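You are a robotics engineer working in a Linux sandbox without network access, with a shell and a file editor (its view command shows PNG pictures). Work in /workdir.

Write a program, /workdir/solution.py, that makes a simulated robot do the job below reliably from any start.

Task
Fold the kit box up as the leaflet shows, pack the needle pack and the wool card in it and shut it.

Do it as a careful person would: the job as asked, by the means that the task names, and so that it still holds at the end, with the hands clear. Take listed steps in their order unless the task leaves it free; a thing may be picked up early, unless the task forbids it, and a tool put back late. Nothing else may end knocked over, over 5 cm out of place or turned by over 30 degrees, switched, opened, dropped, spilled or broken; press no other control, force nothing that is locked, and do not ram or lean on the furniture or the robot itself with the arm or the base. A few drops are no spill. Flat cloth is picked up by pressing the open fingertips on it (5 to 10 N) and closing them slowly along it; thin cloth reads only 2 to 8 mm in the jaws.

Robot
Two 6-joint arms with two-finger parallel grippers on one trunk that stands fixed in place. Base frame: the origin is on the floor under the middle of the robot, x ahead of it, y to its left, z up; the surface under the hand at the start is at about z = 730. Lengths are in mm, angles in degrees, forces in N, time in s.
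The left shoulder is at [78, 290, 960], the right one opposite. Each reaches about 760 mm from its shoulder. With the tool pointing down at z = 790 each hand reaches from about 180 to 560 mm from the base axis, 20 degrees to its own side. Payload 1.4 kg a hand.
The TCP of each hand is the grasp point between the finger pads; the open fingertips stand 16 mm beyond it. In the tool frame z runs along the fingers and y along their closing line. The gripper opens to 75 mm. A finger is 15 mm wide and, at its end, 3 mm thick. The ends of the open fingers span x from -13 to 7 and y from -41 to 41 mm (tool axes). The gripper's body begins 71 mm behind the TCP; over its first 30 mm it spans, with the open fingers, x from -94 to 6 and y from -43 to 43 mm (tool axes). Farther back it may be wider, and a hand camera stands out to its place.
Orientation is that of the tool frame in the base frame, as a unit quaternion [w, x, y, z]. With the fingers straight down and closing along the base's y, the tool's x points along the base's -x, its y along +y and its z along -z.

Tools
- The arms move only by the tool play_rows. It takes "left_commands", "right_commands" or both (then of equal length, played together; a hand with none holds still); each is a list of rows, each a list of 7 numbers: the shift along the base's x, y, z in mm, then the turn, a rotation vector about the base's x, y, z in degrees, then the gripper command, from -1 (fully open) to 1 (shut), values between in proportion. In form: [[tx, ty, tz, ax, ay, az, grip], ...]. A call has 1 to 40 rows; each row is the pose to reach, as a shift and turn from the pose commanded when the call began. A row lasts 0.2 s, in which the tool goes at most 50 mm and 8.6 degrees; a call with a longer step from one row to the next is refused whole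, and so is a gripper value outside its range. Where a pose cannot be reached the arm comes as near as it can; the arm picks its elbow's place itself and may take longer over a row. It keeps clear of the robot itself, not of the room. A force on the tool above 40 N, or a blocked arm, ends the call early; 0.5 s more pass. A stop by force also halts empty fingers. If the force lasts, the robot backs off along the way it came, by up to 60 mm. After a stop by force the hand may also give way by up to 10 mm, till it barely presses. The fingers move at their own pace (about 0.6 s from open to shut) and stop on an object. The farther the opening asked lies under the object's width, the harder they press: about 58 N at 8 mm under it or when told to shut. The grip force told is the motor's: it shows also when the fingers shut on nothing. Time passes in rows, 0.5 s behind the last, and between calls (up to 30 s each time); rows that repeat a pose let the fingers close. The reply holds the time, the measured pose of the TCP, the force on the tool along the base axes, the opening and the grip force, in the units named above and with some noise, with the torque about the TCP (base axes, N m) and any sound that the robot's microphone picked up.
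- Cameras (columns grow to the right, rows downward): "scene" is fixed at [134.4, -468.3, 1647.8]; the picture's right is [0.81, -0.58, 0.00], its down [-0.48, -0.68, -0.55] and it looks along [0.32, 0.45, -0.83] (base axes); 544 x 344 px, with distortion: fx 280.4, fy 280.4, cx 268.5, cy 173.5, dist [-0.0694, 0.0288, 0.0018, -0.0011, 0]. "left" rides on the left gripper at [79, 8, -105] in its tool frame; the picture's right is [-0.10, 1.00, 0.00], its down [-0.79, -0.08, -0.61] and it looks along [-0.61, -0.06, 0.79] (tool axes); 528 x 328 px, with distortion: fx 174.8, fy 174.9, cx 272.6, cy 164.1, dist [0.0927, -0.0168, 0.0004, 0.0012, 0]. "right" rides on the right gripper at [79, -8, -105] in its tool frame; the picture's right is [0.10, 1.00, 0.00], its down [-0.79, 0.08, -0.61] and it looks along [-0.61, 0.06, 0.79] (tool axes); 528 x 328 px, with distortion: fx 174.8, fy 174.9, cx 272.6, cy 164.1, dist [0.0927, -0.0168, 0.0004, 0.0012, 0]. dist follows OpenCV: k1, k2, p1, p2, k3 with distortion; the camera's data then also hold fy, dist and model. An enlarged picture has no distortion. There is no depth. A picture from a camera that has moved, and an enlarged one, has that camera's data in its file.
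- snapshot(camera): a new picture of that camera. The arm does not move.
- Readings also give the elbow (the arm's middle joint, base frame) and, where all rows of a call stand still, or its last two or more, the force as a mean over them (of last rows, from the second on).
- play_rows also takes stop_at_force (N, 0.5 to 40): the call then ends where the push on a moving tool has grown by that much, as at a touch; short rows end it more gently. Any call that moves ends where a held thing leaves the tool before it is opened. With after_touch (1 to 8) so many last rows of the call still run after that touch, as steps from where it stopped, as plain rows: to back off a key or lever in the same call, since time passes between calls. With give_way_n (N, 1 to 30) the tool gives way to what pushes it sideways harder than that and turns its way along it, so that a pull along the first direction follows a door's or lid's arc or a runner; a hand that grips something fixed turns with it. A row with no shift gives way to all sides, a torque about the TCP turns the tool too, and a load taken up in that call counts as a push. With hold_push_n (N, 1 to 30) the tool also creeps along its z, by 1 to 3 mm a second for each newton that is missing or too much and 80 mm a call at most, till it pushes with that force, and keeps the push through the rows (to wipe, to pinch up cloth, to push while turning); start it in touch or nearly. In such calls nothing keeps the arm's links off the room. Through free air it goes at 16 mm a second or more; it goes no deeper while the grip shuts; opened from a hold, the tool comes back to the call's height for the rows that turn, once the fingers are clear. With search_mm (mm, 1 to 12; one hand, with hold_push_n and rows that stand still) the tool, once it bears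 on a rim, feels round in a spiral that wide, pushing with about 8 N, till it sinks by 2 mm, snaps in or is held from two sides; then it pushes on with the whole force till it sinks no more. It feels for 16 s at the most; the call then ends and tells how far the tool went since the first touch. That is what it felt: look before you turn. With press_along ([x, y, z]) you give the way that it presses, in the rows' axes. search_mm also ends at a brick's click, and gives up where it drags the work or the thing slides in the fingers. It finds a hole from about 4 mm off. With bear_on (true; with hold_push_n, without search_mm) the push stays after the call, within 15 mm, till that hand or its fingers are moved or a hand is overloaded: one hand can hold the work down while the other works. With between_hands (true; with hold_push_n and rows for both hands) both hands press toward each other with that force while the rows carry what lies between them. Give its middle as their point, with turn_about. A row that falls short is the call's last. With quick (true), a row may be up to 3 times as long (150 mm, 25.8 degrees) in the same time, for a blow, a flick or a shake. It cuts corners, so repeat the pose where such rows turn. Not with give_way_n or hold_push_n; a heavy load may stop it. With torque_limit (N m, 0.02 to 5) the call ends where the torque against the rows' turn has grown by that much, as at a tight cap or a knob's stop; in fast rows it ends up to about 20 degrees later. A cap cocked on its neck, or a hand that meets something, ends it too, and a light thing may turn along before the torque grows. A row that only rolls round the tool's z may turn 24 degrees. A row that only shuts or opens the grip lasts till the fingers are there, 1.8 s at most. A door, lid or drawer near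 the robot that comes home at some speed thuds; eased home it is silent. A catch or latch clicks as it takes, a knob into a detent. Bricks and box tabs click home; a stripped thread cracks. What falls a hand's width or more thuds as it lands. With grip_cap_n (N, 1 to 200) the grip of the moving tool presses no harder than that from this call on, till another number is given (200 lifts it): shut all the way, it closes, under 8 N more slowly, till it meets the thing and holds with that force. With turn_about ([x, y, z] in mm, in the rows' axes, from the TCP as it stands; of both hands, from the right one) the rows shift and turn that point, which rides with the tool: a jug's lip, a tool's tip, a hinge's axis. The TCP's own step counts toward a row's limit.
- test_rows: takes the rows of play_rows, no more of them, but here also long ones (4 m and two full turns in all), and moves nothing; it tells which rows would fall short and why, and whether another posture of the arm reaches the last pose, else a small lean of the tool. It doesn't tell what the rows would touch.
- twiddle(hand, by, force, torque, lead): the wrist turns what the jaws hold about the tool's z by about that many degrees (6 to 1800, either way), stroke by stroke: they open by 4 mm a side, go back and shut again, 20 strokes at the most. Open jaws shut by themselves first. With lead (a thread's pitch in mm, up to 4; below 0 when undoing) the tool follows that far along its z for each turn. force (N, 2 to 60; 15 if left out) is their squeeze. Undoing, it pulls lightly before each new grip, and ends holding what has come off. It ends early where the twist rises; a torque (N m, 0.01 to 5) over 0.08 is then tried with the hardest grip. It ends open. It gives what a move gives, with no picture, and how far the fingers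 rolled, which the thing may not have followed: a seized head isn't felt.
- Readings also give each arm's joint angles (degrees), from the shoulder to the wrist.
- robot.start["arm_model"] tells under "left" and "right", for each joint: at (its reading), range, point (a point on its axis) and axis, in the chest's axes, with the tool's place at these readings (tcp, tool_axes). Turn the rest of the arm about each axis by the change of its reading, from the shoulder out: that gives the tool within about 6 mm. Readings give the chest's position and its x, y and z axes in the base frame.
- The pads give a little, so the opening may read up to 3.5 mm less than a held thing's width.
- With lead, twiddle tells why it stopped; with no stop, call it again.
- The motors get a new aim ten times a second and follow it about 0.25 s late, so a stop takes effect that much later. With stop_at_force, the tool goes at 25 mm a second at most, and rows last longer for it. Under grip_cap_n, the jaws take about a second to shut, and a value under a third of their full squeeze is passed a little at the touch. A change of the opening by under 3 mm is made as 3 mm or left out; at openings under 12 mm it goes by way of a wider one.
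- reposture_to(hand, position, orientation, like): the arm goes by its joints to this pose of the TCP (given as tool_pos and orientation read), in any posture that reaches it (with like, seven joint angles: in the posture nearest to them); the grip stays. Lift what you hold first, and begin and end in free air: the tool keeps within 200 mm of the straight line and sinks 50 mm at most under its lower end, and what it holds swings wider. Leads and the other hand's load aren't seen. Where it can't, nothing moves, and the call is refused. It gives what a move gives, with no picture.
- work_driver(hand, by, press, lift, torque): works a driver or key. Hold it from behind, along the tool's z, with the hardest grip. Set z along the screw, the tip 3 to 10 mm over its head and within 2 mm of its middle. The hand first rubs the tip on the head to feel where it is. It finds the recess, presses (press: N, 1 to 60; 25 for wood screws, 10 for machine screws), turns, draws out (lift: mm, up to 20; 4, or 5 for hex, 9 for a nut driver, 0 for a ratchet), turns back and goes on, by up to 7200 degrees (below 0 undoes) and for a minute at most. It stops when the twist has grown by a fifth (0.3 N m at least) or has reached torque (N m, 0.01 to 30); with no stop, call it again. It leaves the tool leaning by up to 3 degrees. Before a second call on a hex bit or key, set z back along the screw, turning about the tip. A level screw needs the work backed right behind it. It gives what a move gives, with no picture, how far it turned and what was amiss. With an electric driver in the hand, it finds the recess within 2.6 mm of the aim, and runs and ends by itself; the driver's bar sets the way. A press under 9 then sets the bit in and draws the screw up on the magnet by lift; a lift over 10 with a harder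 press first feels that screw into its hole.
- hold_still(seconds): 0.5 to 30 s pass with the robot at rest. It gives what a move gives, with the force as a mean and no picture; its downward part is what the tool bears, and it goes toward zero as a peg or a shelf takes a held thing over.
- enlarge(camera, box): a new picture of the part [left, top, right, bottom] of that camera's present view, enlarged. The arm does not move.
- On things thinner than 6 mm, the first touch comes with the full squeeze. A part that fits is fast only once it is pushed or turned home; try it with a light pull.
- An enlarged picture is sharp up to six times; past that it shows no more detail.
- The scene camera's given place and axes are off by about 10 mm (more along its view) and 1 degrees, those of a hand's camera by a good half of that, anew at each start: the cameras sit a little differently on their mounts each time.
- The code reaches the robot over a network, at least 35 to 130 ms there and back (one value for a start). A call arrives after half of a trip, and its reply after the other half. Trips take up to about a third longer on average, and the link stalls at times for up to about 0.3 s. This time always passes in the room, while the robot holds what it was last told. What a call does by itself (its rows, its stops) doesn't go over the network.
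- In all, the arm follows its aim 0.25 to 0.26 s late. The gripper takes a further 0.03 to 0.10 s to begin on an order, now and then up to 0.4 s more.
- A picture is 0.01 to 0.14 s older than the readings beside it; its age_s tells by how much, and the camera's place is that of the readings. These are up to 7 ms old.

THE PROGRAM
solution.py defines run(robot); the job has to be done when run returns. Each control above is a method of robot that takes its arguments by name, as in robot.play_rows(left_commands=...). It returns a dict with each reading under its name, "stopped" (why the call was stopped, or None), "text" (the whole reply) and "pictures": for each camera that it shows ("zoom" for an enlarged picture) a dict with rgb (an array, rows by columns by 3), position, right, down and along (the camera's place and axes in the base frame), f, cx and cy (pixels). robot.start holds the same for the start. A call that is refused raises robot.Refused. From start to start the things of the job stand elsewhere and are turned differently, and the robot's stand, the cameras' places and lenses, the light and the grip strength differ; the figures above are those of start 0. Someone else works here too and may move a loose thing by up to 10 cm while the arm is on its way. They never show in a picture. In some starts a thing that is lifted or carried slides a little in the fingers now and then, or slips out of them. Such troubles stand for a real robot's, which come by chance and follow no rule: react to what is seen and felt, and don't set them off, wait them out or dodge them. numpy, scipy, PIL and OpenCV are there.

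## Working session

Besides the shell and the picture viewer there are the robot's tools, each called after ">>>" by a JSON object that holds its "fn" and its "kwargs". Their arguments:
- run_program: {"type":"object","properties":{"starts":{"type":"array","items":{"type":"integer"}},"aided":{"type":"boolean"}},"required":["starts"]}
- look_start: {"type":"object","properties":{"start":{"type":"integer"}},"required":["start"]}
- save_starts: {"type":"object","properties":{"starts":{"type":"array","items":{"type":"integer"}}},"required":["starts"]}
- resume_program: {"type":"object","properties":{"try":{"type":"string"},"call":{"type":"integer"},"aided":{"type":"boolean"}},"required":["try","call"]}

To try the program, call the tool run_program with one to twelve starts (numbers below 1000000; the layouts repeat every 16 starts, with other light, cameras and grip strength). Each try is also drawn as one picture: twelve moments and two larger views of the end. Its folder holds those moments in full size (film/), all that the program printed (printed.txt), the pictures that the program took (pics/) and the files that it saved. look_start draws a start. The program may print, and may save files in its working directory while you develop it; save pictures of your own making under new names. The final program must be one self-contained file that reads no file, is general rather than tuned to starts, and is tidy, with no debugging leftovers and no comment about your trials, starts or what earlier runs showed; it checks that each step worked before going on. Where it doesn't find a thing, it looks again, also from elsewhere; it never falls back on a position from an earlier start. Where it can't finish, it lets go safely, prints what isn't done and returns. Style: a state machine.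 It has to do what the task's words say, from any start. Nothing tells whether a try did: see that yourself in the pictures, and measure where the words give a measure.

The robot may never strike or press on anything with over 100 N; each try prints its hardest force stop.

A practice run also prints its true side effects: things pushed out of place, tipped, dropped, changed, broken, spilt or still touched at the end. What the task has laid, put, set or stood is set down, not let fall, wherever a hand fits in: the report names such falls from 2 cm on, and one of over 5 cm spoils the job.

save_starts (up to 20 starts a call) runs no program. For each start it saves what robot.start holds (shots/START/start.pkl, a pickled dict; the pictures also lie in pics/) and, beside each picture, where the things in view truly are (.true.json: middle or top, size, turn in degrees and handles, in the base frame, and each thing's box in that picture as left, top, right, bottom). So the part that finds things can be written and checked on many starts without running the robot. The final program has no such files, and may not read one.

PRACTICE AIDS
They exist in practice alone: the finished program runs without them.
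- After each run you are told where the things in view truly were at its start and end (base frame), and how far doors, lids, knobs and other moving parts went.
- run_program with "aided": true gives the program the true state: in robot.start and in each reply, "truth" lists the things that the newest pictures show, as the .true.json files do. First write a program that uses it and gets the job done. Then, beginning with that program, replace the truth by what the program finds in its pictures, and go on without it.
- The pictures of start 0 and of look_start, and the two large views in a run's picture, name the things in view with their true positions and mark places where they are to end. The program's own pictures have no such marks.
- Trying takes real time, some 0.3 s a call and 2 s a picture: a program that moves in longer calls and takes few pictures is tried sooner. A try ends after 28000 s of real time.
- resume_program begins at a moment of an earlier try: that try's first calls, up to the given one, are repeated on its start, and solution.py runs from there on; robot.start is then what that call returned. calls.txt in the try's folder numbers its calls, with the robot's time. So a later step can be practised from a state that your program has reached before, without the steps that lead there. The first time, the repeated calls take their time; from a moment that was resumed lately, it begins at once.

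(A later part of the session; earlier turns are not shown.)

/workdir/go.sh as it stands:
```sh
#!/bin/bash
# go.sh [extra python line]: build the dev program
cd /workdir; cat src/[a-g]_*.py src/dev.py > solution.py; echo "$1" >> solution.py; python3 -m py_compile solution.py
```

```bash
cd /workdir; cat src/g_job.py
```

```text
# ---------------------------------------------------------------- the job

SLOTS = {"needle pack": 36, "wool card": -19}   # from the floor's middle toward the back wall

# state: what it achieves, how often it may run, and the creases that it works on
STATES = {
    "find_blank": ("finding the blank", 4, []),
    "calibrate": ("calibrating the arms on the blank", 4, []),
    "find_things": ("finding the needle pack and the wool card", 3, []),
    "make_room": ("making room for the blank", 8, []),
    "sides": ("folding the sides up", 24, ["left side", "right side"]),
    "ears": ("folding the ears in", 10, [name for name in CREASES if name.endswith("ear")]),
    "front_wall": ("folding the front wall up", 14, ["front wall", "inner wall"]),
    "wall_top": ("folding the wall top over", 5, ["front wall", "inner wall"]),
    "inner_wall": ("locking the inner wall", 8, ["front wall", "inner wall"]),
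    "back_wall": ("folding the back wall up", 12, ["back wall", "lid", "lid flap"]),
    "rock_over": ("rocking the box onto its lid", 16, ["back wall"]),
    "lid_creases": ("folding the wings and the flap of the lid", 48, ["left lid wing", "right lid wing", "lid flap"]),
    "rock_back": ("rocking the box back onto its floor", 12, ["back wall"]),
    "pack": ("packing the box", 10, ["back wall"]),
    "shut": ("shutting the lid", 7, ["back wall", "lid"]),
    "inspect": ("tucking the wings and the flap of the lid in", 2, []),
}


def footprint(name, patch):
    """Discs (x, y, radius) that cover a thing."""
    length, width = THINGS[name][:2]
    return vec(*[(*(patch.place + t * length * heading(patch.heading))[:2], width / 2)
                 for t in np.linspace(-0.4, 0.4, 5)])


def takings(name, patch):
    """The poses that take a thing across its width, each with a mark for how upright it is."""
    width = THINGS[name][1]
    for flip, lean, roll in product((0, 180), (0, 10, 20, 30), (0, -8, 8, -16, 16)):
        side, raised = heading(patch.heading + flip), 4 + 6 * sind(lean) + 0.6 * width * abs(sind(roll))
        yield (-0.25 * lean - abs(roll), side,
               Aim(patch.place + raised * Z, turn(side * roll) @ leaning(side, lean), min(width + 24, OPEN)))


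class Job(Folder):
    """The state machine. A state does one step, measures the result, and names the state to go on with."""

    def __init__(self, robot):
        super().__init__(robot)
        self.state, self.visits, self.shaken = "find_blank", Counter(), False
        self.calibration, self.survey = None, []
        self.loose, self.packed = {}, set()

    def run(self):
        while self.state and self.visits[self.state] < STATES[self.state][1]:
            self.visits[self.state] += 1
            try:
                if self.shaken:
                    self.look_again()
                self.state, self.shaken = getattr(self, self.state)(), False
            except (Trouble, self.robot.Refused, ValueError, cv2.error) as trouble:
                print(f"While {STATES[self.state][0]}: {trouble}.")
                self.shaken = True
                self.stand_clear()
        self.stand_clear()
        if self.state:
            print("Not done:", ", ".join(STATES[state][0] for state in list(STATES)[list(STATES).index(self.state):]))
        else:
            print("The box is folded, packed and shut.")

    def look_again(self):
        """Measure the creases that the present state works on."""
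        creases = STATES[self.state][2]
        if self.state == "shut":
            self.look(self.front_hand, creases, guesses=(SHUT, GAPING))
        elif creases:
            self.look(self.front_hand if "front wall" in creases else self.lid_hand, creases)

    def stand_clear(self):
        """Let go of the card, and take both hands out of the way."""
        for hand in HANDS:
            arm = self.arms[hand]
            try:
                if self.box and clearance(hand, Aim(*arm.pose(), arm.width, np.zeros(3)), self.box.cloud) < 30:
                    arm.rest()
                    self.let_go(hand, min(arm.width + 15, OPEN), 50)
                self.park(hand)
            except (Trouble, self.robot.Refused) as trouble:
                print(f"While standing clear: {trouble}.")

    def angle(self, name):
        return self.box.angles[name]

    def measure_table(self, views):
        self.table_edge, self.far_limit = find_table_edge(views, self.box), self.box.cloud[:, 0].max() + 25

    def find_blank(self):
        self.box, self.table_edge, views = None, -np.inf, []
        for posts in zip(LOOKOUTS[::2], LOOKOUTS[1::2]):
            views += [self.lookout(*post) for post in posts]
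            self.calibration = Calibration(self.arms, find_blank(views))
            if sum(self.calibration.add(view) for view in views):
                self.calibration.solve()
                self.box, self.survey = self.calibration.box, views
                self.measure_table(views)
                return "calibrate"
        raise Trouble("the blank is not in sight")

    def calibration_poses(self, hand, count):
        """Poses that show much of the blank and differ as much as they can in their joint angles."""
        aims = [aim for along, distance in product((-90, 50, 190), (250, 330))
                for aim in self.viewpoints(hand, self.box.place(0, along), distance)]
        aims = [aim for aim, (_, shown) in zip(aims, self.foresee(hand, Fit([], self.box), aims)) if shown > 170]
        if len(aims) < count:
            raise Trouble("the blank cannot be seen from enough sides")
        joints = vec(*[self.arms[hand].joints(aim)[0] for aim in aims])
        joints /= joints.std(0)
        chosen = [np.argmin(np.linalg.norm(joints - joints.mean(0), axis=1))]
        while len(chosen) < count:
            chosen.append(np.argmax(cdist(joints, joints[chosen]).min(1)))
        return [aims[i] for i in chosen[:1] + sorted(chosen[1:], key=lambda i: joints[i, 5])]

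    def calibrate(self):
        calibration, views = self.calibration, []
        for hand in HANDS:
            self.park(other(hand))
            for index, aim in enumerate(self.calibration_poses(hand, 9)):
                self.travel(hand, aim)
                views.append(self.picture(hand))
                if calibration.add(views[-1]) and index < 2:
                    calibration.solve()
            calibration.apexes[hand] = views[-1], find_apexes(views[-9:])
        misses = calibration.solve()
        self.box = calibration.box
        good = Counter(view.arm.hand for (view, _, _), miss in zip(calibration.sightings, misses) if miss < 4)
        if min(good[hand] for hand in HANDS) < max(6, 0.4 * len(misses) - 1):
            return "find_blank"
        self.survey += views
        self.measure_table(views)
        return "find_things"

    def find_things(self):
        for name in THINGS:
            patches = [patch for view in self.survey for patch in view.find(name) if patch.whole or patch.cut]
            patches.sort(key=lambda patch: (not patch.whole, -patch.area))
            self.locate(name, [patch.place for patch in patches[:3]])
        self.look(self.lid_hand)
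        return "make_room"

    def overlook(self, spot):
        """A picture of a spot on the table, from as nearly above it as a hand gets."""
        hand = nearer_hand(spot)
        self.park(other(hand))
        aims = self.viewpoints(hand, spot, 260) or self.viewpoints(hand, spot * (0.8, 0.9, 1), 330)
        self.travel(hand, best([(-(aim.R @ GAZE)[2], aim) for aim in aims], "look at the table"))
        return self.picture(hand)

    def locate(self, name, hints):
        """Find a loose thing: first at the places hinted at, then all along the table."""
        for spot in [*hints, *[vec(x, y, TABLE) for x in (450, 560, 330) for y in (250, -250, 450, -450, 50)]]:
            for _ in range(3):
                patches = [patch for patch in self.overlook(spot).find(name) if patch.whole or patch.cut]
                if not patches:
                    break
                patch = max(patches, key=lambda patch: (patch.whole, patch.area))
                if patch.whole:
                    self.loose[name] = patch
                    return patch
                spot = patch.place
        raise Trouble(f"the {name} is not in sight")

    def space(self, at, discs=None):
        """How far the card would be from the loose things, or from other discs, if the box lay elsewhere."""
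        if discs is None:
            discs = np.vstack([footprint(name, patch) for name, patch in self.loose.items()])
        card = (self.box.rim[0] - self.box.place(0, 0)) @ turn(Z * (self.box.yaw - at.yaw)) + (at.x, at.y, 0)
        return np.min(cdist(discs[:, :2], card[:, :2]) - discs[:, 2:])

    def take_up(self, hand, name, pick):
        """Grip a thing. False if it no longer lies where it was found, or if the jaws do not hold it."""
        _, width, height, _ = THINGS[name]
        self.park(other(hand))
        self.approach(hand, pick.but((height + 12) * Z))
        if self.picture(hand).shift_of(name, self.loose[name]) > 8 + 2 * self.visits[self.state]:
            return False
        self.move(hand, pick, stride=12)
        self.settle(hand, within=1.5)
        return self.arms[hand].miss()[0][2] > -9 and height - 6 < self.grip(hand, 0, cap=22) < width + 6

    def set_free(self, hand, name):
        arm = self.arms[hand]
        self.move(hand, arm.aim.but(width=min(max(arm.width, THINGS[name][1]) + 9, OPEN)))
        self.lift(hand, 60)

    def plan_shove(self, name, lane):
        """The hand, the grip and the shortest shift over bare table that get a thing out of the blank's lane."""
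        patch, cells = self.loose[name], GRID[..., :2].reshape(-1, 2)
        discs = footprint(name, patch)
        bare = from_above(self.survey, "table") > 0.5 + 0.2 * from_above(self.survey, "open")
        taken = cells[~bare.ravel() & (cdist(cells, discs[:, :2]).min(1) > discs[0, 2] + 55)]
        arm, farthest = self.arms[nearer_hand(patch.place)], max(self.far_limit - 30 - max(discs[:, 0]), 0)
        for shift in sorted((vec(*step, 0) for step in product(range(-240, 241, 20), repeat=2)), key=np.linalg.norm):
            if (self.space(lane, discs + shift) > 42 and shift[0] <= farthest
                    and min(cdist(discs[:, :2] + t * shift[:2], taken).min() for t in (0.5, 1)) > discs[0, 2] + 25):
                options = [(mark, (arm.hand, pick, shift)) for mark, _, pick in takings(name, patch)
                           if arm.room([pick.but(way + up * Z) for way in (0, shift) for up in (0, 60)]) > 6]
                if options:
                    return best(options, f"shift the {name}")

    def make_room(self):
        sign = np.sign(self.box.back[1])
        lane = Box(np.clip(self.table_edge + 105, 385, 412), -15 * sign, 90 - 87 * sign)
        for name, patch in self.loose.items():
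            plan = self.space(lane, footprint(name, patch)) < 27 and self.plan_shove(name, lane)
            if plan and self.visits["make_room"] < 6:
                hand, pick, shift = plan
                if self.take_up(hand, name, pick):
                    self.move(hand, pick.but(shift, width=0), stride=12)
                self.set_free(hand, name)
                self.locate(name, [patch.place + shift, patch.place])
                return "make_room"
        return "sides"

    def arrange(self, *shifts, x=405, least=None):
        """Slide the box to where the hands work best, as far as the table and the loose things allow.

        That is at x, and by one of the shifts from the middle toward the lid's side; the farther from those, the
        nearer to the robot, down to the least x. True if the box was moved.
        """
        box, sign, options = self.box, np.sign(self.box.back[1]), []
        x, least = min(x, self.far_limit - 140), least or np.clip(self.table_edge + 105, 375, 412)
        for y, nearer, turned in product(range(-200, 201, 10), (0, 20, 40), (0, -7, 7, -14, 14)):
            off = min(abs(y - sign * shift) for shift in shifts)
            goal = Box(max(least, x - off / 2 - nearer), y, 90 - 87 * sign + turned, box.angles)
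            cost = off + 1.5 * nearer + 8 * abs(turned) + 0.2 * abs(y - box.y) + 6 * max(0, 35 - self.space(goal))
            options.append((cost, goal))
        for _, goal in sorted(options, key=lambda option: option[0]):
            offs = vec(goal.x - box.x, goal.y - box.y, wrapped(goal.yaw - box.yaw))
            if np.all(abs(offs) < vec(18, 40, 6) / (1 + self.shaken)):
                return False
            if min(self.space(box.toward(goal, t)) for t in np.linspace(0, 1, 9)) > min(12, self.space(box) - 1):
                (self.lead if self.angle("front wall") > 80 else self.slide)(goal)
                self.look(self.lid_hand)
                return True
        return False

    def arrange_for(self, name, *shifts):
        """Slide the box to where a flap on its far side is in reach, or one on its near side lies on the table."""
        if (self.box.middle(name) - self.box.place(0, 0)) @ self.box.away > 0:
            return self.arrange(*shifts, x=390, least=max(self.table_edge + 55, 340))
        x = np.clip(self.table_edge + 160, 400, 475)
        return self.arrange(*shifts, x=x, least=x)

    def sides(self):
        low = [name for name in self.box.pair("side") if self.angle(name) < 85]
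        if not low:
            return "ears"
        name = low[0]
        if self.arrange_for(name, 120, -120):
            return "sides"
        if self.angle(name) < 45:
            self.stroke(name, HANDS, [along * self.box.back for along in (-25, 0, 25)], 130)
        else:
            hand = self.sweep_side(name, 25 if self.angle(name) > 75 else 23)
            self.look(hand, [name], [ear for ear in CREASES if PANELS[ear][0] == name])
        return "sides"

    def fold_ears(self, hand, names, holding_places):
        peaks = {name: 157 + 5 * ("back" in name) + 6 * (self.angle(name) > 60) for name in names}
        ways = [self.ear_way(hand, name, peaks[name]) for name in names]
        self.travel(hand, self.above(hand, ways[0][0]))
        self.hold(other(hand), holding_places, sum(ways, []), 10)
        for name in names:
            self.fold_ear(hand, name, peaks[name])
        self.lift(other(hand), 40)
        self.look(hand, names, self.box.pair("side"))

    def ears(self):
        """The back ears must rest beyond square, or the back wall wedges on them as it comes up."""
        for hand, end, least, shift, holding in ((self.lid_hand, "back", 90.5, 50, -140),
                                                 (self.front_hand, "front", 85, -50, 190)):
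            names = [name for name in self.box.pair(f"{end} ear") if self.angle(name) < least]
            if names:
                if not self.arrange(shift):
                    self.fold_ears(hand, names, [self.box.place(0, holding, CARD)])
                return "ears"
        return "sides" if min(map(self.angle, self.box.pair("side"))) < 80 else "front_wall"

    def front_wall(self):
        hand = self.front_hand
        if self.angle("front wall") > 35:
            return "wall_top"
        if self.arrange(-50):
            return "front_wall"
        if self.angle("front wall") + self.angle("inner wall") > 21:
            self.pull_front(hand)
            self.look(hand, ["front wall", "inner wall"])
        else:
            self.stroke("inner wall", [hand], [-20 * self.box.away], 160, widest=6)
        return "front_wall"

    def wall_top(self):
        self.bend_wall_top(self.front_hand)
        self.look(self.front_hand, ["front wall", "inner wall"], ["wall top"])
        return "inner_wall" if self.angle("wall top") + self.angle("inner wall") > 42 else "wall_top"

    def inner_wall(self):
        hand = self.front_hand
        if self.angle("front wall") < 78:
            self.clicks = 0
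        if self.clicks < 2:
            self.lock_front(hand)
            self.look(hand, ["front wall"])
        if self.angle("front wall") >= 78:
            self.press_wall_top(hand, (45, 0, -45)[self.visits["inner_wall"] % 3])
            self.look(hand, ["front wall"], [*self.box.pair("side"), *self.box.pair("back ear")])
        if self.angle("front wall") > 83 and self.clicks >= 2:
            self.box = self.box.but(TRAY)
            return "back_wall"
        if self.angle("front wall") >= 78:
            return "inner_wall"
        self.box = self.box.but({"wall top": 48, "inner wall": 55})
        self.look(hand, ["front wall", "inner wall"])
        return "inner_wall" if self.angle("wall top") + self.angle("inner wall") > 55 else "wall_top"

    def back_wall(self):
        hand, ears = self.lid_hand, self.box.pair("back ear")
        if self.angle("back wall") > 35:
            return "rock_over"
        flat = self.angle("back wall") < 5
        sprung = [name for name in ears if self.angle(name) < (87 if flat else 93)]
        if flat and self.arrange(30 if sprung else -20):
            return "back_wall"
        if sprung:
            self.fold_ears(hand, sprung, [self.box.place(0, -71, 55)])
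        elif flat and self.angle("lid flap") < 23:
            self.stroke("lid flap", [hand], [-15 * self.box.away], 128, widest=11)
        else:
            self.raise_lid(hand)
            self.look(hand, ["back wall", "lid flap"], ["lid"])
        return "back_wall"

    def rock_over(self):
        """With the box rocked onto its lid, the table backs the creases of the wings and of the flap."""
        if self.angle("tipped"):
            return "lid_creases"
        if self.angle("back wall") <= 35:
            return "back_wall"
        self.lead(self.box.but({"tipped": 1}))
        self.look(self.lid_hand, touched=["lid"])
        return "rock_over"

    def lid_creases(self):
        hand, low = self.lid_hand, [name for name in self.box.pair("lid wing") if self.angle(name) < 86]
        if not self.angle("tipped"):
            return "rock_over"
        if low:
            if not self.arrange_for(low[0], -50):
                self.stroke(low[0], [hand], [-10 * self.box.back], 167)
        elif self.angle("lid flap") >= 62:
            return "rock_back"
        elif not self.arrange(-30):
            self.stroke("lid flap", [hand], [-15 * self.box.away], 128 + 6 * (self.angle("lid flap") > 54))
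        return "lid_creases"

    def rock_back(self):
        wings = self.box.pair("lid wing")
        if not self.angle("tipped"):
            return "pack" if min(map(self.angle, wings)) >= 80 and self.angle("lid flap") >= 56 else "rock_over"
        self.lead(self.box.but({"tipped": 0}))
        self.look(self.lid_hand, [*wings, "lid flap"], ["lid"])
        return "rock_back"

    def plan_transfer(self, name, patch):
        """The hand, and its poses that take a thing and set it in its slot. None if the thing is out of reach."""
        box, options = self.box, []
        shift = box.place(0, SLOTS[name], CARD) - patch.place
        for hand, (mark, side, pick) in product(HANDS, takings(name, patch)):
            put = pick.but(shift, R=turn(Z * (bearing(-box.away) - bearing(side))) @ pick.R, width=THINGS[name][1] + 8)
            room = self.arms[hand].room([pick, pick.but(40 * Z), put, put.but(75 * Z)])
            if room > 2:
                space = min(clearance(hand, aim, box.standing) for aim in (pick, put, put.but(75 * Z)))
                options.append((2 * min(room, 12) + 1.5 * min(space, 4) + mark, (hand, pick, put)))
        return best(options, f"put the {name} in") if options else None

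    def draw_near(self, name, patch):
        """Bear on the top of a thing with a fingertip, and drag it toward where the hand works best."""
        hand, options = nearer_hand(patch.place), []
        way = unit((arm_foot(hand) + 380 * X - patch.place) * (1, 1, 0))
        _, _, height, length = THINGS[name]
        for along, lean in product(np.linspace(-0.38, 0.38, 5), (0, 15, 30, 45)):
            top = patch.place + along * length * heading(patch.heading) + height * Z
            R = leaning(unit((arm_foot(hand) - top) * (1, 1, 0)), lean)
            aim = Aim(top, R, 0, fingertip(R, X, 0, lean))
            room = self.arms[hand].room([aim.but(force=-8 * Z), aim.but(40 * Z), aim.but(70 * way)])
            if room > 3:
                options.append((min(room, 20) - 0.1 * lean - 20 * abs(along), aim))
        aim = best(options, f"reach the {name}")
        self.park(other(hand))
        self.press(hand, aim, 8)
        self.move(hand, aim.but(70 * way, force=3 * way - 8 * Z), stride=10)
        self.arms[hand].rest()
        self.lift(hand)

    def transfer(self, name, hand, pick, put):
        """Put a thing in its slot, or back where it lay if the way is barred."""
        if self.take_up(hand, name, pick):
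            self.carrying = [vec(*pick.R.T @ (vec(x, y, TABLE + 12) - pick.tcp), radius)
                             for x, y, radius in footprint(name, self.loose[name])]
            try:
                self.approach(hand, self.above(hand, put.but(width=0)), within=1.5)
                self.move(hand, put.but(10 * Z, width=0), put.but(-2 * Z, width=0), stride=12)
            except Trouble:
                if self.grip(hand, 0) > THINGS[name][2] - 6:
                    self.travel(hand, pick.but(width=0))
            finally:
                self.carrying = []
        self.set_free(hand, name)
        self.look(hand)

    def lies_inside(self, name):
        """Whether a thing lies on the floor of the box, clear of where the wings and the flap of the lid go."""
        box, (length, width) = self.box, THINGS[name][:2]
        for patch in self.overlook(box.place(0, SLOTS[name])).find(name, TABLE + CARD):
            corners = vec(*product((-length / 2, length / 2), (-width / 2, width / 2), [0]))
            corners = corners @ turn(Z * patch.heading).T + patch.place - box.place(0, 0)
            if np.all(abs(corners @ box.away) < 84) and np.all(abs(corners @ box.back - 8) < 73):
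                return True
        return False

    def pack(self):
        missing = [name for name in SLOTS if name not in self.packed]
        if self.angle("tipped"):
            return "rock_back"
        if not missing:
            return "shut"
        name = missing[0]
        patch = self.locate(name, [self.loose[name].place, self.box.place(0, SLOTS[name])])
        plan = self.plan_transfer(name, patch)
        if plan:
            self.transfer(name, *plan)
            if self.lies_inside(name):
                self.packed.add(name)
        else:
            self.draw_near(name, patch)
        return "pack"

    def shut(self):
        gape = 180 - self.angle("back wall") - self.angle("lid")
        if self.angle("back wall") > 82 and gape < 2 + self.visits["shut"]:
            return "inspect"
        if gape < 20:
            self.press_lid(self.lid_hand)
        else:
            self.shut_lid(self.lid_hand)
        self.look_again()
        return "shut"

    def inspect(self):
        tucked = [*self.box.pair("lid wing"), "lid flap"]
        self.look(self.lid_hand, guesses=[{name: 10} for name in tucked])
        return None if min(map(self.angle, tucked)) > 50 else "inspect"


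def run(robot):
    Job(robot).run()
```

```bash
cd /workdir; ./go.sh; tail -n 125 solution.py; cat sm.py
```

```text
        self.look(self.lid_hand, guesses=[{name: 10} for name in tucked])
        return None if min(map(self.angle, tucked)) > 50 else "inspect"


def run(robot):
    Job(robot).run()


# ================================================================ DEV ONLY
import pickle,os,glob,time as _time,traceback,sys as _sys
from PIL import Image
np.set_printoptions(precision=1,suppress=True,linewidth=220)
MOCK=os.getcwd().startswith('/tmp/mk')
_LOG=open('log.txt','w');_V=open('calls_log.txt','w')
def log(*a): print(*a,file=_LOG,flush=True);print(*a,file=_V,flush=True)
def vlog(*a): print(*a,file=_V,flush=True)
def things(r):
    t=r.get('truth') or [];t=t['things'] if isinstance(t,dict) else t
    return {x['name']:x for x in t}
def ab(n): return ''.join(w[0] for w in n.split())
TRUTH={}
def tstr(names=None):
    k=TRUTH.get('kit box')
    if not k: return ''
    return f"{[int(x) for x in k['centre'][:2]]} {k.get('yaw')} t{k.get('tilt')} "+' '.join(ab(n[8:])+'='+str(round(x['now'])) for n,x in sorted(TRUTH.items()) if 'now' in x and abs(x['now'])>2.5 and (names is None or n[8:] in names))
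_take=Body.take
def take(s,r):
    s.calls=getattr(s,'calls',0)+1;s.now=r.get('time_s');s.last=r
    TRUTH.update(things(r))
    odd=[l for l in r['text'].split('\n') if l and not l.startswith(('time_s','left_','right_','chest ','left joints allow','right joints allow','taken','stops so far','stopped','picture'))]
    out=_take(s,r)
    st=[f for f in traceback.extract_stack() if f.name not in('take','play','move','move_both','<listcomp>','w','grip','wait','work')];where='/'.join(f.name for f in st[-2:])+':'+str(st[-1].lineno)
    if (odd or r.get('stopped')) : (vlog if 'left the tool' in str(r.get('stopped')) else log)('  NOTE',where,(r.get('stopped') or '')[11:(160 if 'limit' in str(r.get('stopped')) else 70)],*[o[:110] for o in odd])
    if s.box and not MOCK:
        B=turn(Z*s.box.yaw);h=[h for h in HANDS if np.linalg.norm(s.arms[h].place()[:2]-(s.box.x,s.box.y))<380 and s.arms[h].place()[2]<920]
        vlog(f'   #{s.calls}',where,*[f"{x[0]}{(s.arms[x].place(s.arms[x].aim.point)-s.box.place(0,0))@B} m{s.arms[x].miss()[0]@B} w{s.arms[x].width:.1f} g{r[x+'_gripper_force']:.0f} F{np.linalg.norm(r[x+'_force']):.0f} L{np.linalg.norm(getattr(s.arms[x],'goal',s.arms[x].command)[0]-s.arms[x].reading[0]):.0f}" for x in h],'|',tstr(STATES[s.state or 'shut'][2]+['back wall' if s.state=='lid_creases' else 'wall top']))
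    return out
Body.take=take
_picture=Mover.picture
class Spy:
    def __init__(s,r): s.r=r
    def __getattr__(s,n): return getattr(s.r,n)
    def snapshot(s,**k):
        s.shot=s.r.snapshot(**k);TRUTH.update(things(s.shot));return s.shot
def picture(s,hand,*a):
    v=_picture(s,hand,*a);s.calls+=1
    if not MOCK: pickle.dump({'pic':s.robot.shot['pictures'][hand],'truth':dict(TRUTH),'hand':hand,'box':s.box and (s.box.x,s.box.y,s.box.yaw,s.box.angles),'other':s.balls(other(hand)),'edge':s.table_edge,'arms':{h:dict(vars(a),aim=None) for h,a in s.arms.items()}},open(f'p{s.calls:04d}.pkl','wb'))
    return v
Mover.picture=picture
def wrap(cls,name,after):
    f=getattr(cls,name)
    def w(s,*a,**k):
        c=getattr(s,'calls',0);r=f(s,*a,**k);after(s,r,c,*a,**k);return r
    setattr(cls,name,w)
wrap(Arm,'order',lambda s,r,c,a:setattr(s,'goal',r))
def after_look(s,r,c,hand,folded=(),touched=(),guesses=()):
    b=s.box;k=TRUTH.get('kit box');T=lambda n:TRUTH.get('kit box '+n,{}).get('now',np.nan)
    e=f"err{vec(b.x-k['centre'][0],b.y-k['centre'][1],wrapped(b.yaw-k['yaw']))}" if k and not MOCK else ''
    log(f'  see {hand[0]} ({b.x:.0f},{b.y:.0f},{b.yaw:.0f})',e,*[f"{ab(n)}={b.angles[n]:.0f}"+(f"/{T(n):.0f}" if e else '') for n in(*folded,*touched)],f'q{FIT.share:.2f}/{FIT.count}/{len(FIT.views)}',*(['TIP',k and k['tilt']] if b.angles['tipped'] or k and k['tilt']>3 else []))
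wrap(Mover,'look',after_look)
def keep_fit(s,*a,**k):
    global FIT
    if not('FIT' in globals() and FIT.views is s.views and FIT.n==len(s.views) and FIT.share>s.share): FIT=s;s.n=len(s.views)
wrap(Fit,'refine',keep_fit)
wrap(Folder,'plan_stroke',lambda s,r,c,name,*a:log(f"  stroke {ab(name)} {r[0][0]} cam{(r[1].side@(s.box.back+s.box.away)):+.0f} tilt{r[1].tilt} roll{r[1].roll:.0f} d{r[1].foot:.0f} peak{r[1].peak:.0f} N{min(-s.arms[r[0]].bearable(x)[2] for x in r[1].way):.0f} room{s.arms[r[0]].room(r[1].way):.0f}"))
wrap(Folder,'slide',lambda s,r,c,g:log(f'  slide to ({g.x:.0f},{g.y:.0f},{g.yaw:.0f})'))
for _n in('sweep_side','fold_ear','pull_front','bend_wall_top','lock_front','raise_lid','lead','shut_lid'): wrap(Folder,_n,lambda s,r,c,*a,_n=_n:log(' ',_n,f'#{c}-{s.calls}'))
if MOCK: wrap(Folder,'press_wall_top',lambda s,*a:setattr(s,'clicks',2))
def after_locate(s,r,c,name,hints):
    t=TRUTH.get(name);log('  found',name,r.place[:2],round(r.heading),t and vec(*(r.place[:2]-t['centre'][:2]),(r.heading-t['yaw']+90)%180-90),f'calls {s.calls-c}')
wrap(Job,'locate',after_locate)
wrap(View,'shift_of',lambda s,r,c,name,p:log('  shift_of',name,round(r,1)))
wrap(Job,'plan_shove',lambda s,r,c,name,l:log('  shove',name,r and (r[0],r[2])))
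wrap(Job,'plan_transfer',lambda s,r,c,name,p:log('  transfer',name,r and (r[0],r[1].R[:,2]*10)))
wrap(Job,'draw_near',lambda s,r,c,name,p:log('  draw_near',name,f'#{c}-{s.calls}'))
wrap(Job,'lies_inside',lambda s,r,c,name:log('  inside',name,r,TRUTH.get(name)and(TRUTH[name]['centre'],TRUTH[name]['yaw'],TRUTH[name]['tilt'])))
_solve=Calibration.solve
def solve(s):
    m=_solve(s)
    if len(s.apexes)==2: log('  calib',len(m),m,*[s.arms[h].errors[15:] for h in HANDS])
    return m
Calibration.solve=solve
wrap(Job,'calibrate',lambda s,r,c:log('  edge',s.table_edge,'far',round(s.far_limit),r,vec(s.box.x,s.box.y,s.box.yaw),tstr()))
def plain(o):
    if isinstance(o,(Aim,Arm,Box,View)): return ('OBJ',type(o).__name__,{k:plain(v) for k,v in vars(o).items() if k not in('frames','rim','cloud','standing','airspace','rgb','light','tint','things','table','card')})
    if isinstance(o,Patch): return ('PATCH',tuple(o))
    if type(o) is dict: return {k:plain(v) for k,v in o.items()}
    return o
def unplain(o):
    if type(o) is tuple and len(o) and isinstance(o[0],str):
        if o[0]=='PATCH': return Patch(*o[1])
        x=globals()[o[1]].__new__(globals()[o[1]]);vars(x).update(unplain(o[2]));return x
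    if type(o) is dict: return {k:unplain(v) for k,v in o.items()}
    return o
class Stop(BaseException): pass
STOP_AT=None;MAXV={};CHANGE=lambda s:None
def state_hook(name):
    f=getattr(Job,name)
    def w(s):
        if s.visits[name]==1: log(f'== {name} #{getattr(s,"calls",0)} t={getattr(s,"now",0)} real={_time.time()-T0:.0f}',tstr())
        if name not in('find_blank','calibrate','find_things','make_room') and not MOCK:
            pickle.dump((plain({k:v for k,v in vars(s).items() if k not in('robot','calibration','survey','last')}),dict(TRUTH)),open(f'st_{s.now:.1f}.pkl','wb'));vlog('STATE',name,s.calls,s.now)
        if name==STOP_AT or s.visits[name]>MAXV.get(name,99): raise Stop
        try: return f(s)
        except Exception as e:
            log('  TROUBLE',repr(e),[f'{x.name}:{x.lineno}' for x in traceback.extract_tb(e.__traceback__)][1:]);raise
    setattr(Job,name,w)
for _n in STATES: state_hook(_n)
T0=_time.time()
def run(robot):
    global JOB
    JOB=job=Job(Spy(robot));TRUTH.update(things(robot.start));t=robot.start['time_s']
    if t>0:
        for f in sorted([f for f in glob.glob('/workdir/runs/*/st_*.pkl') if abs(float(f.split('st_')[-1][:-4])-t)<1.5],key=lambda f:(round(abs(float(f.split('st_')[-1][:-4])-t),1),f)):
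            d,T=pickle.load(open(f,'rb'));d=unplain(d)
            if max(np.linalg.norm(d['arms'][h].reading[0]-robot.start[h+'_tool_pos']) for h in HANDS)<2: break
        else: raise RuntimeError(f'no state for {t}')
        vars(job).update(d);job.box.angles.setdefault('tipped',0.);TRUTH.update(T);job.visits.clear();log('resumed',f)
        for h in HANDS: job.framing[h].arm=job.arms[h];vars(job.arms[h]).setdefault('unsure',False)
        try: CHANGE(job)
        except SystemExit: return
    try: job.run()
    except Stop: pass
    log('END',job.state,f'#{job.calls} t={job.now} real={_time.time()-T0:.0f}',tstr(),*[(TRUTH[n]['centre'],TRUTH[n]['yaw']) for n in THINGS if n in TRUTH and not MOCK])

import sys,glob,re,collections
# sm.py RUN : short account of each try
for d in sorted(glob.glob(f'/workdir/runs/{sys.argv[1]}*'),key=lambda d:int(d.split('start')[-1])):
    L=open(d+'/log.txt').read().split('\n');out=[];st=None;c=collections.Counter();errs=[];qs=[]
    def flush():
        if st: out.append(st[:5]+':'+','.join(f'{k}{v if v>1 else ""}' for k,v in c.items()))
        c.clear()
    T=[]
    for l in L:
        w=l.split()
        if not w: continue
        if w[0]=='==': flush();st=w[1] if w[1] not in('find_blank','calibrate','find_things') else None
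        elif w[0]=='stroke': c[w[1]]+=1
        elif w[0] in('slide','sweep_side','fold_ear','pull_front','bend_wall_top','lock_front','raise_lid','lead','shut_lid','shove','transfer'): c[w[0][:3]+w[0].partition('_')[2][:1]]+=1
        elif w[0]=='TROUBLE':
            m=re.match(r".*?\(['\"](.*?)['\"]\).*?\[(.*)\]",l);T.append((m.group(1)[:38]+'@'+'/'.join(x.strip(" '") for x in m.group(2).split(',') if not x.strip(" '").startswith(('w:','move','play')))) if m else l[:150])
        elif w[0]=='NOTE':
            k='blk' if 'blocked' in l else 'F40' if '40 N' in l else 'body' if 'body' in l else 'click'*l.count('click')+('P' if 'press' in l else '') if 'click' in l else 'thud' if 'thud' in l else 'note';c[k]+=1
        elif w[0]=='see':
            m=re.search(r'err\[(.*?)\]',l)
            if m: errs.append([float(x) for x in m.group(1).split()])
            qs.append(float(re.search(r' q([\d.]+)',l).group(1)))
        elif w[0]=='edge': out.append('edge'+w[1][:3])
        elif w[0]=='inside' and 'False' in l: c['OUT']+=1
    flush()
    import numpy as np
    e=np.array(errs) if errs else np.zeros((1,3))
    print(d.split('/')[-1],' '.join(out),'| err',np.median(e,0)[:2].round(),'sd',e.std(0)[:2].round(1),'q',min(qs or [0]))
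    for t,n in collections.Counter(T).items(): print('    T',n,t)
    print('   ',[l for l in L if l.startswith('END')][-1][:230] if any(l.startswith('END') for l in L) else 'NO END '+L[-2][:100])
```

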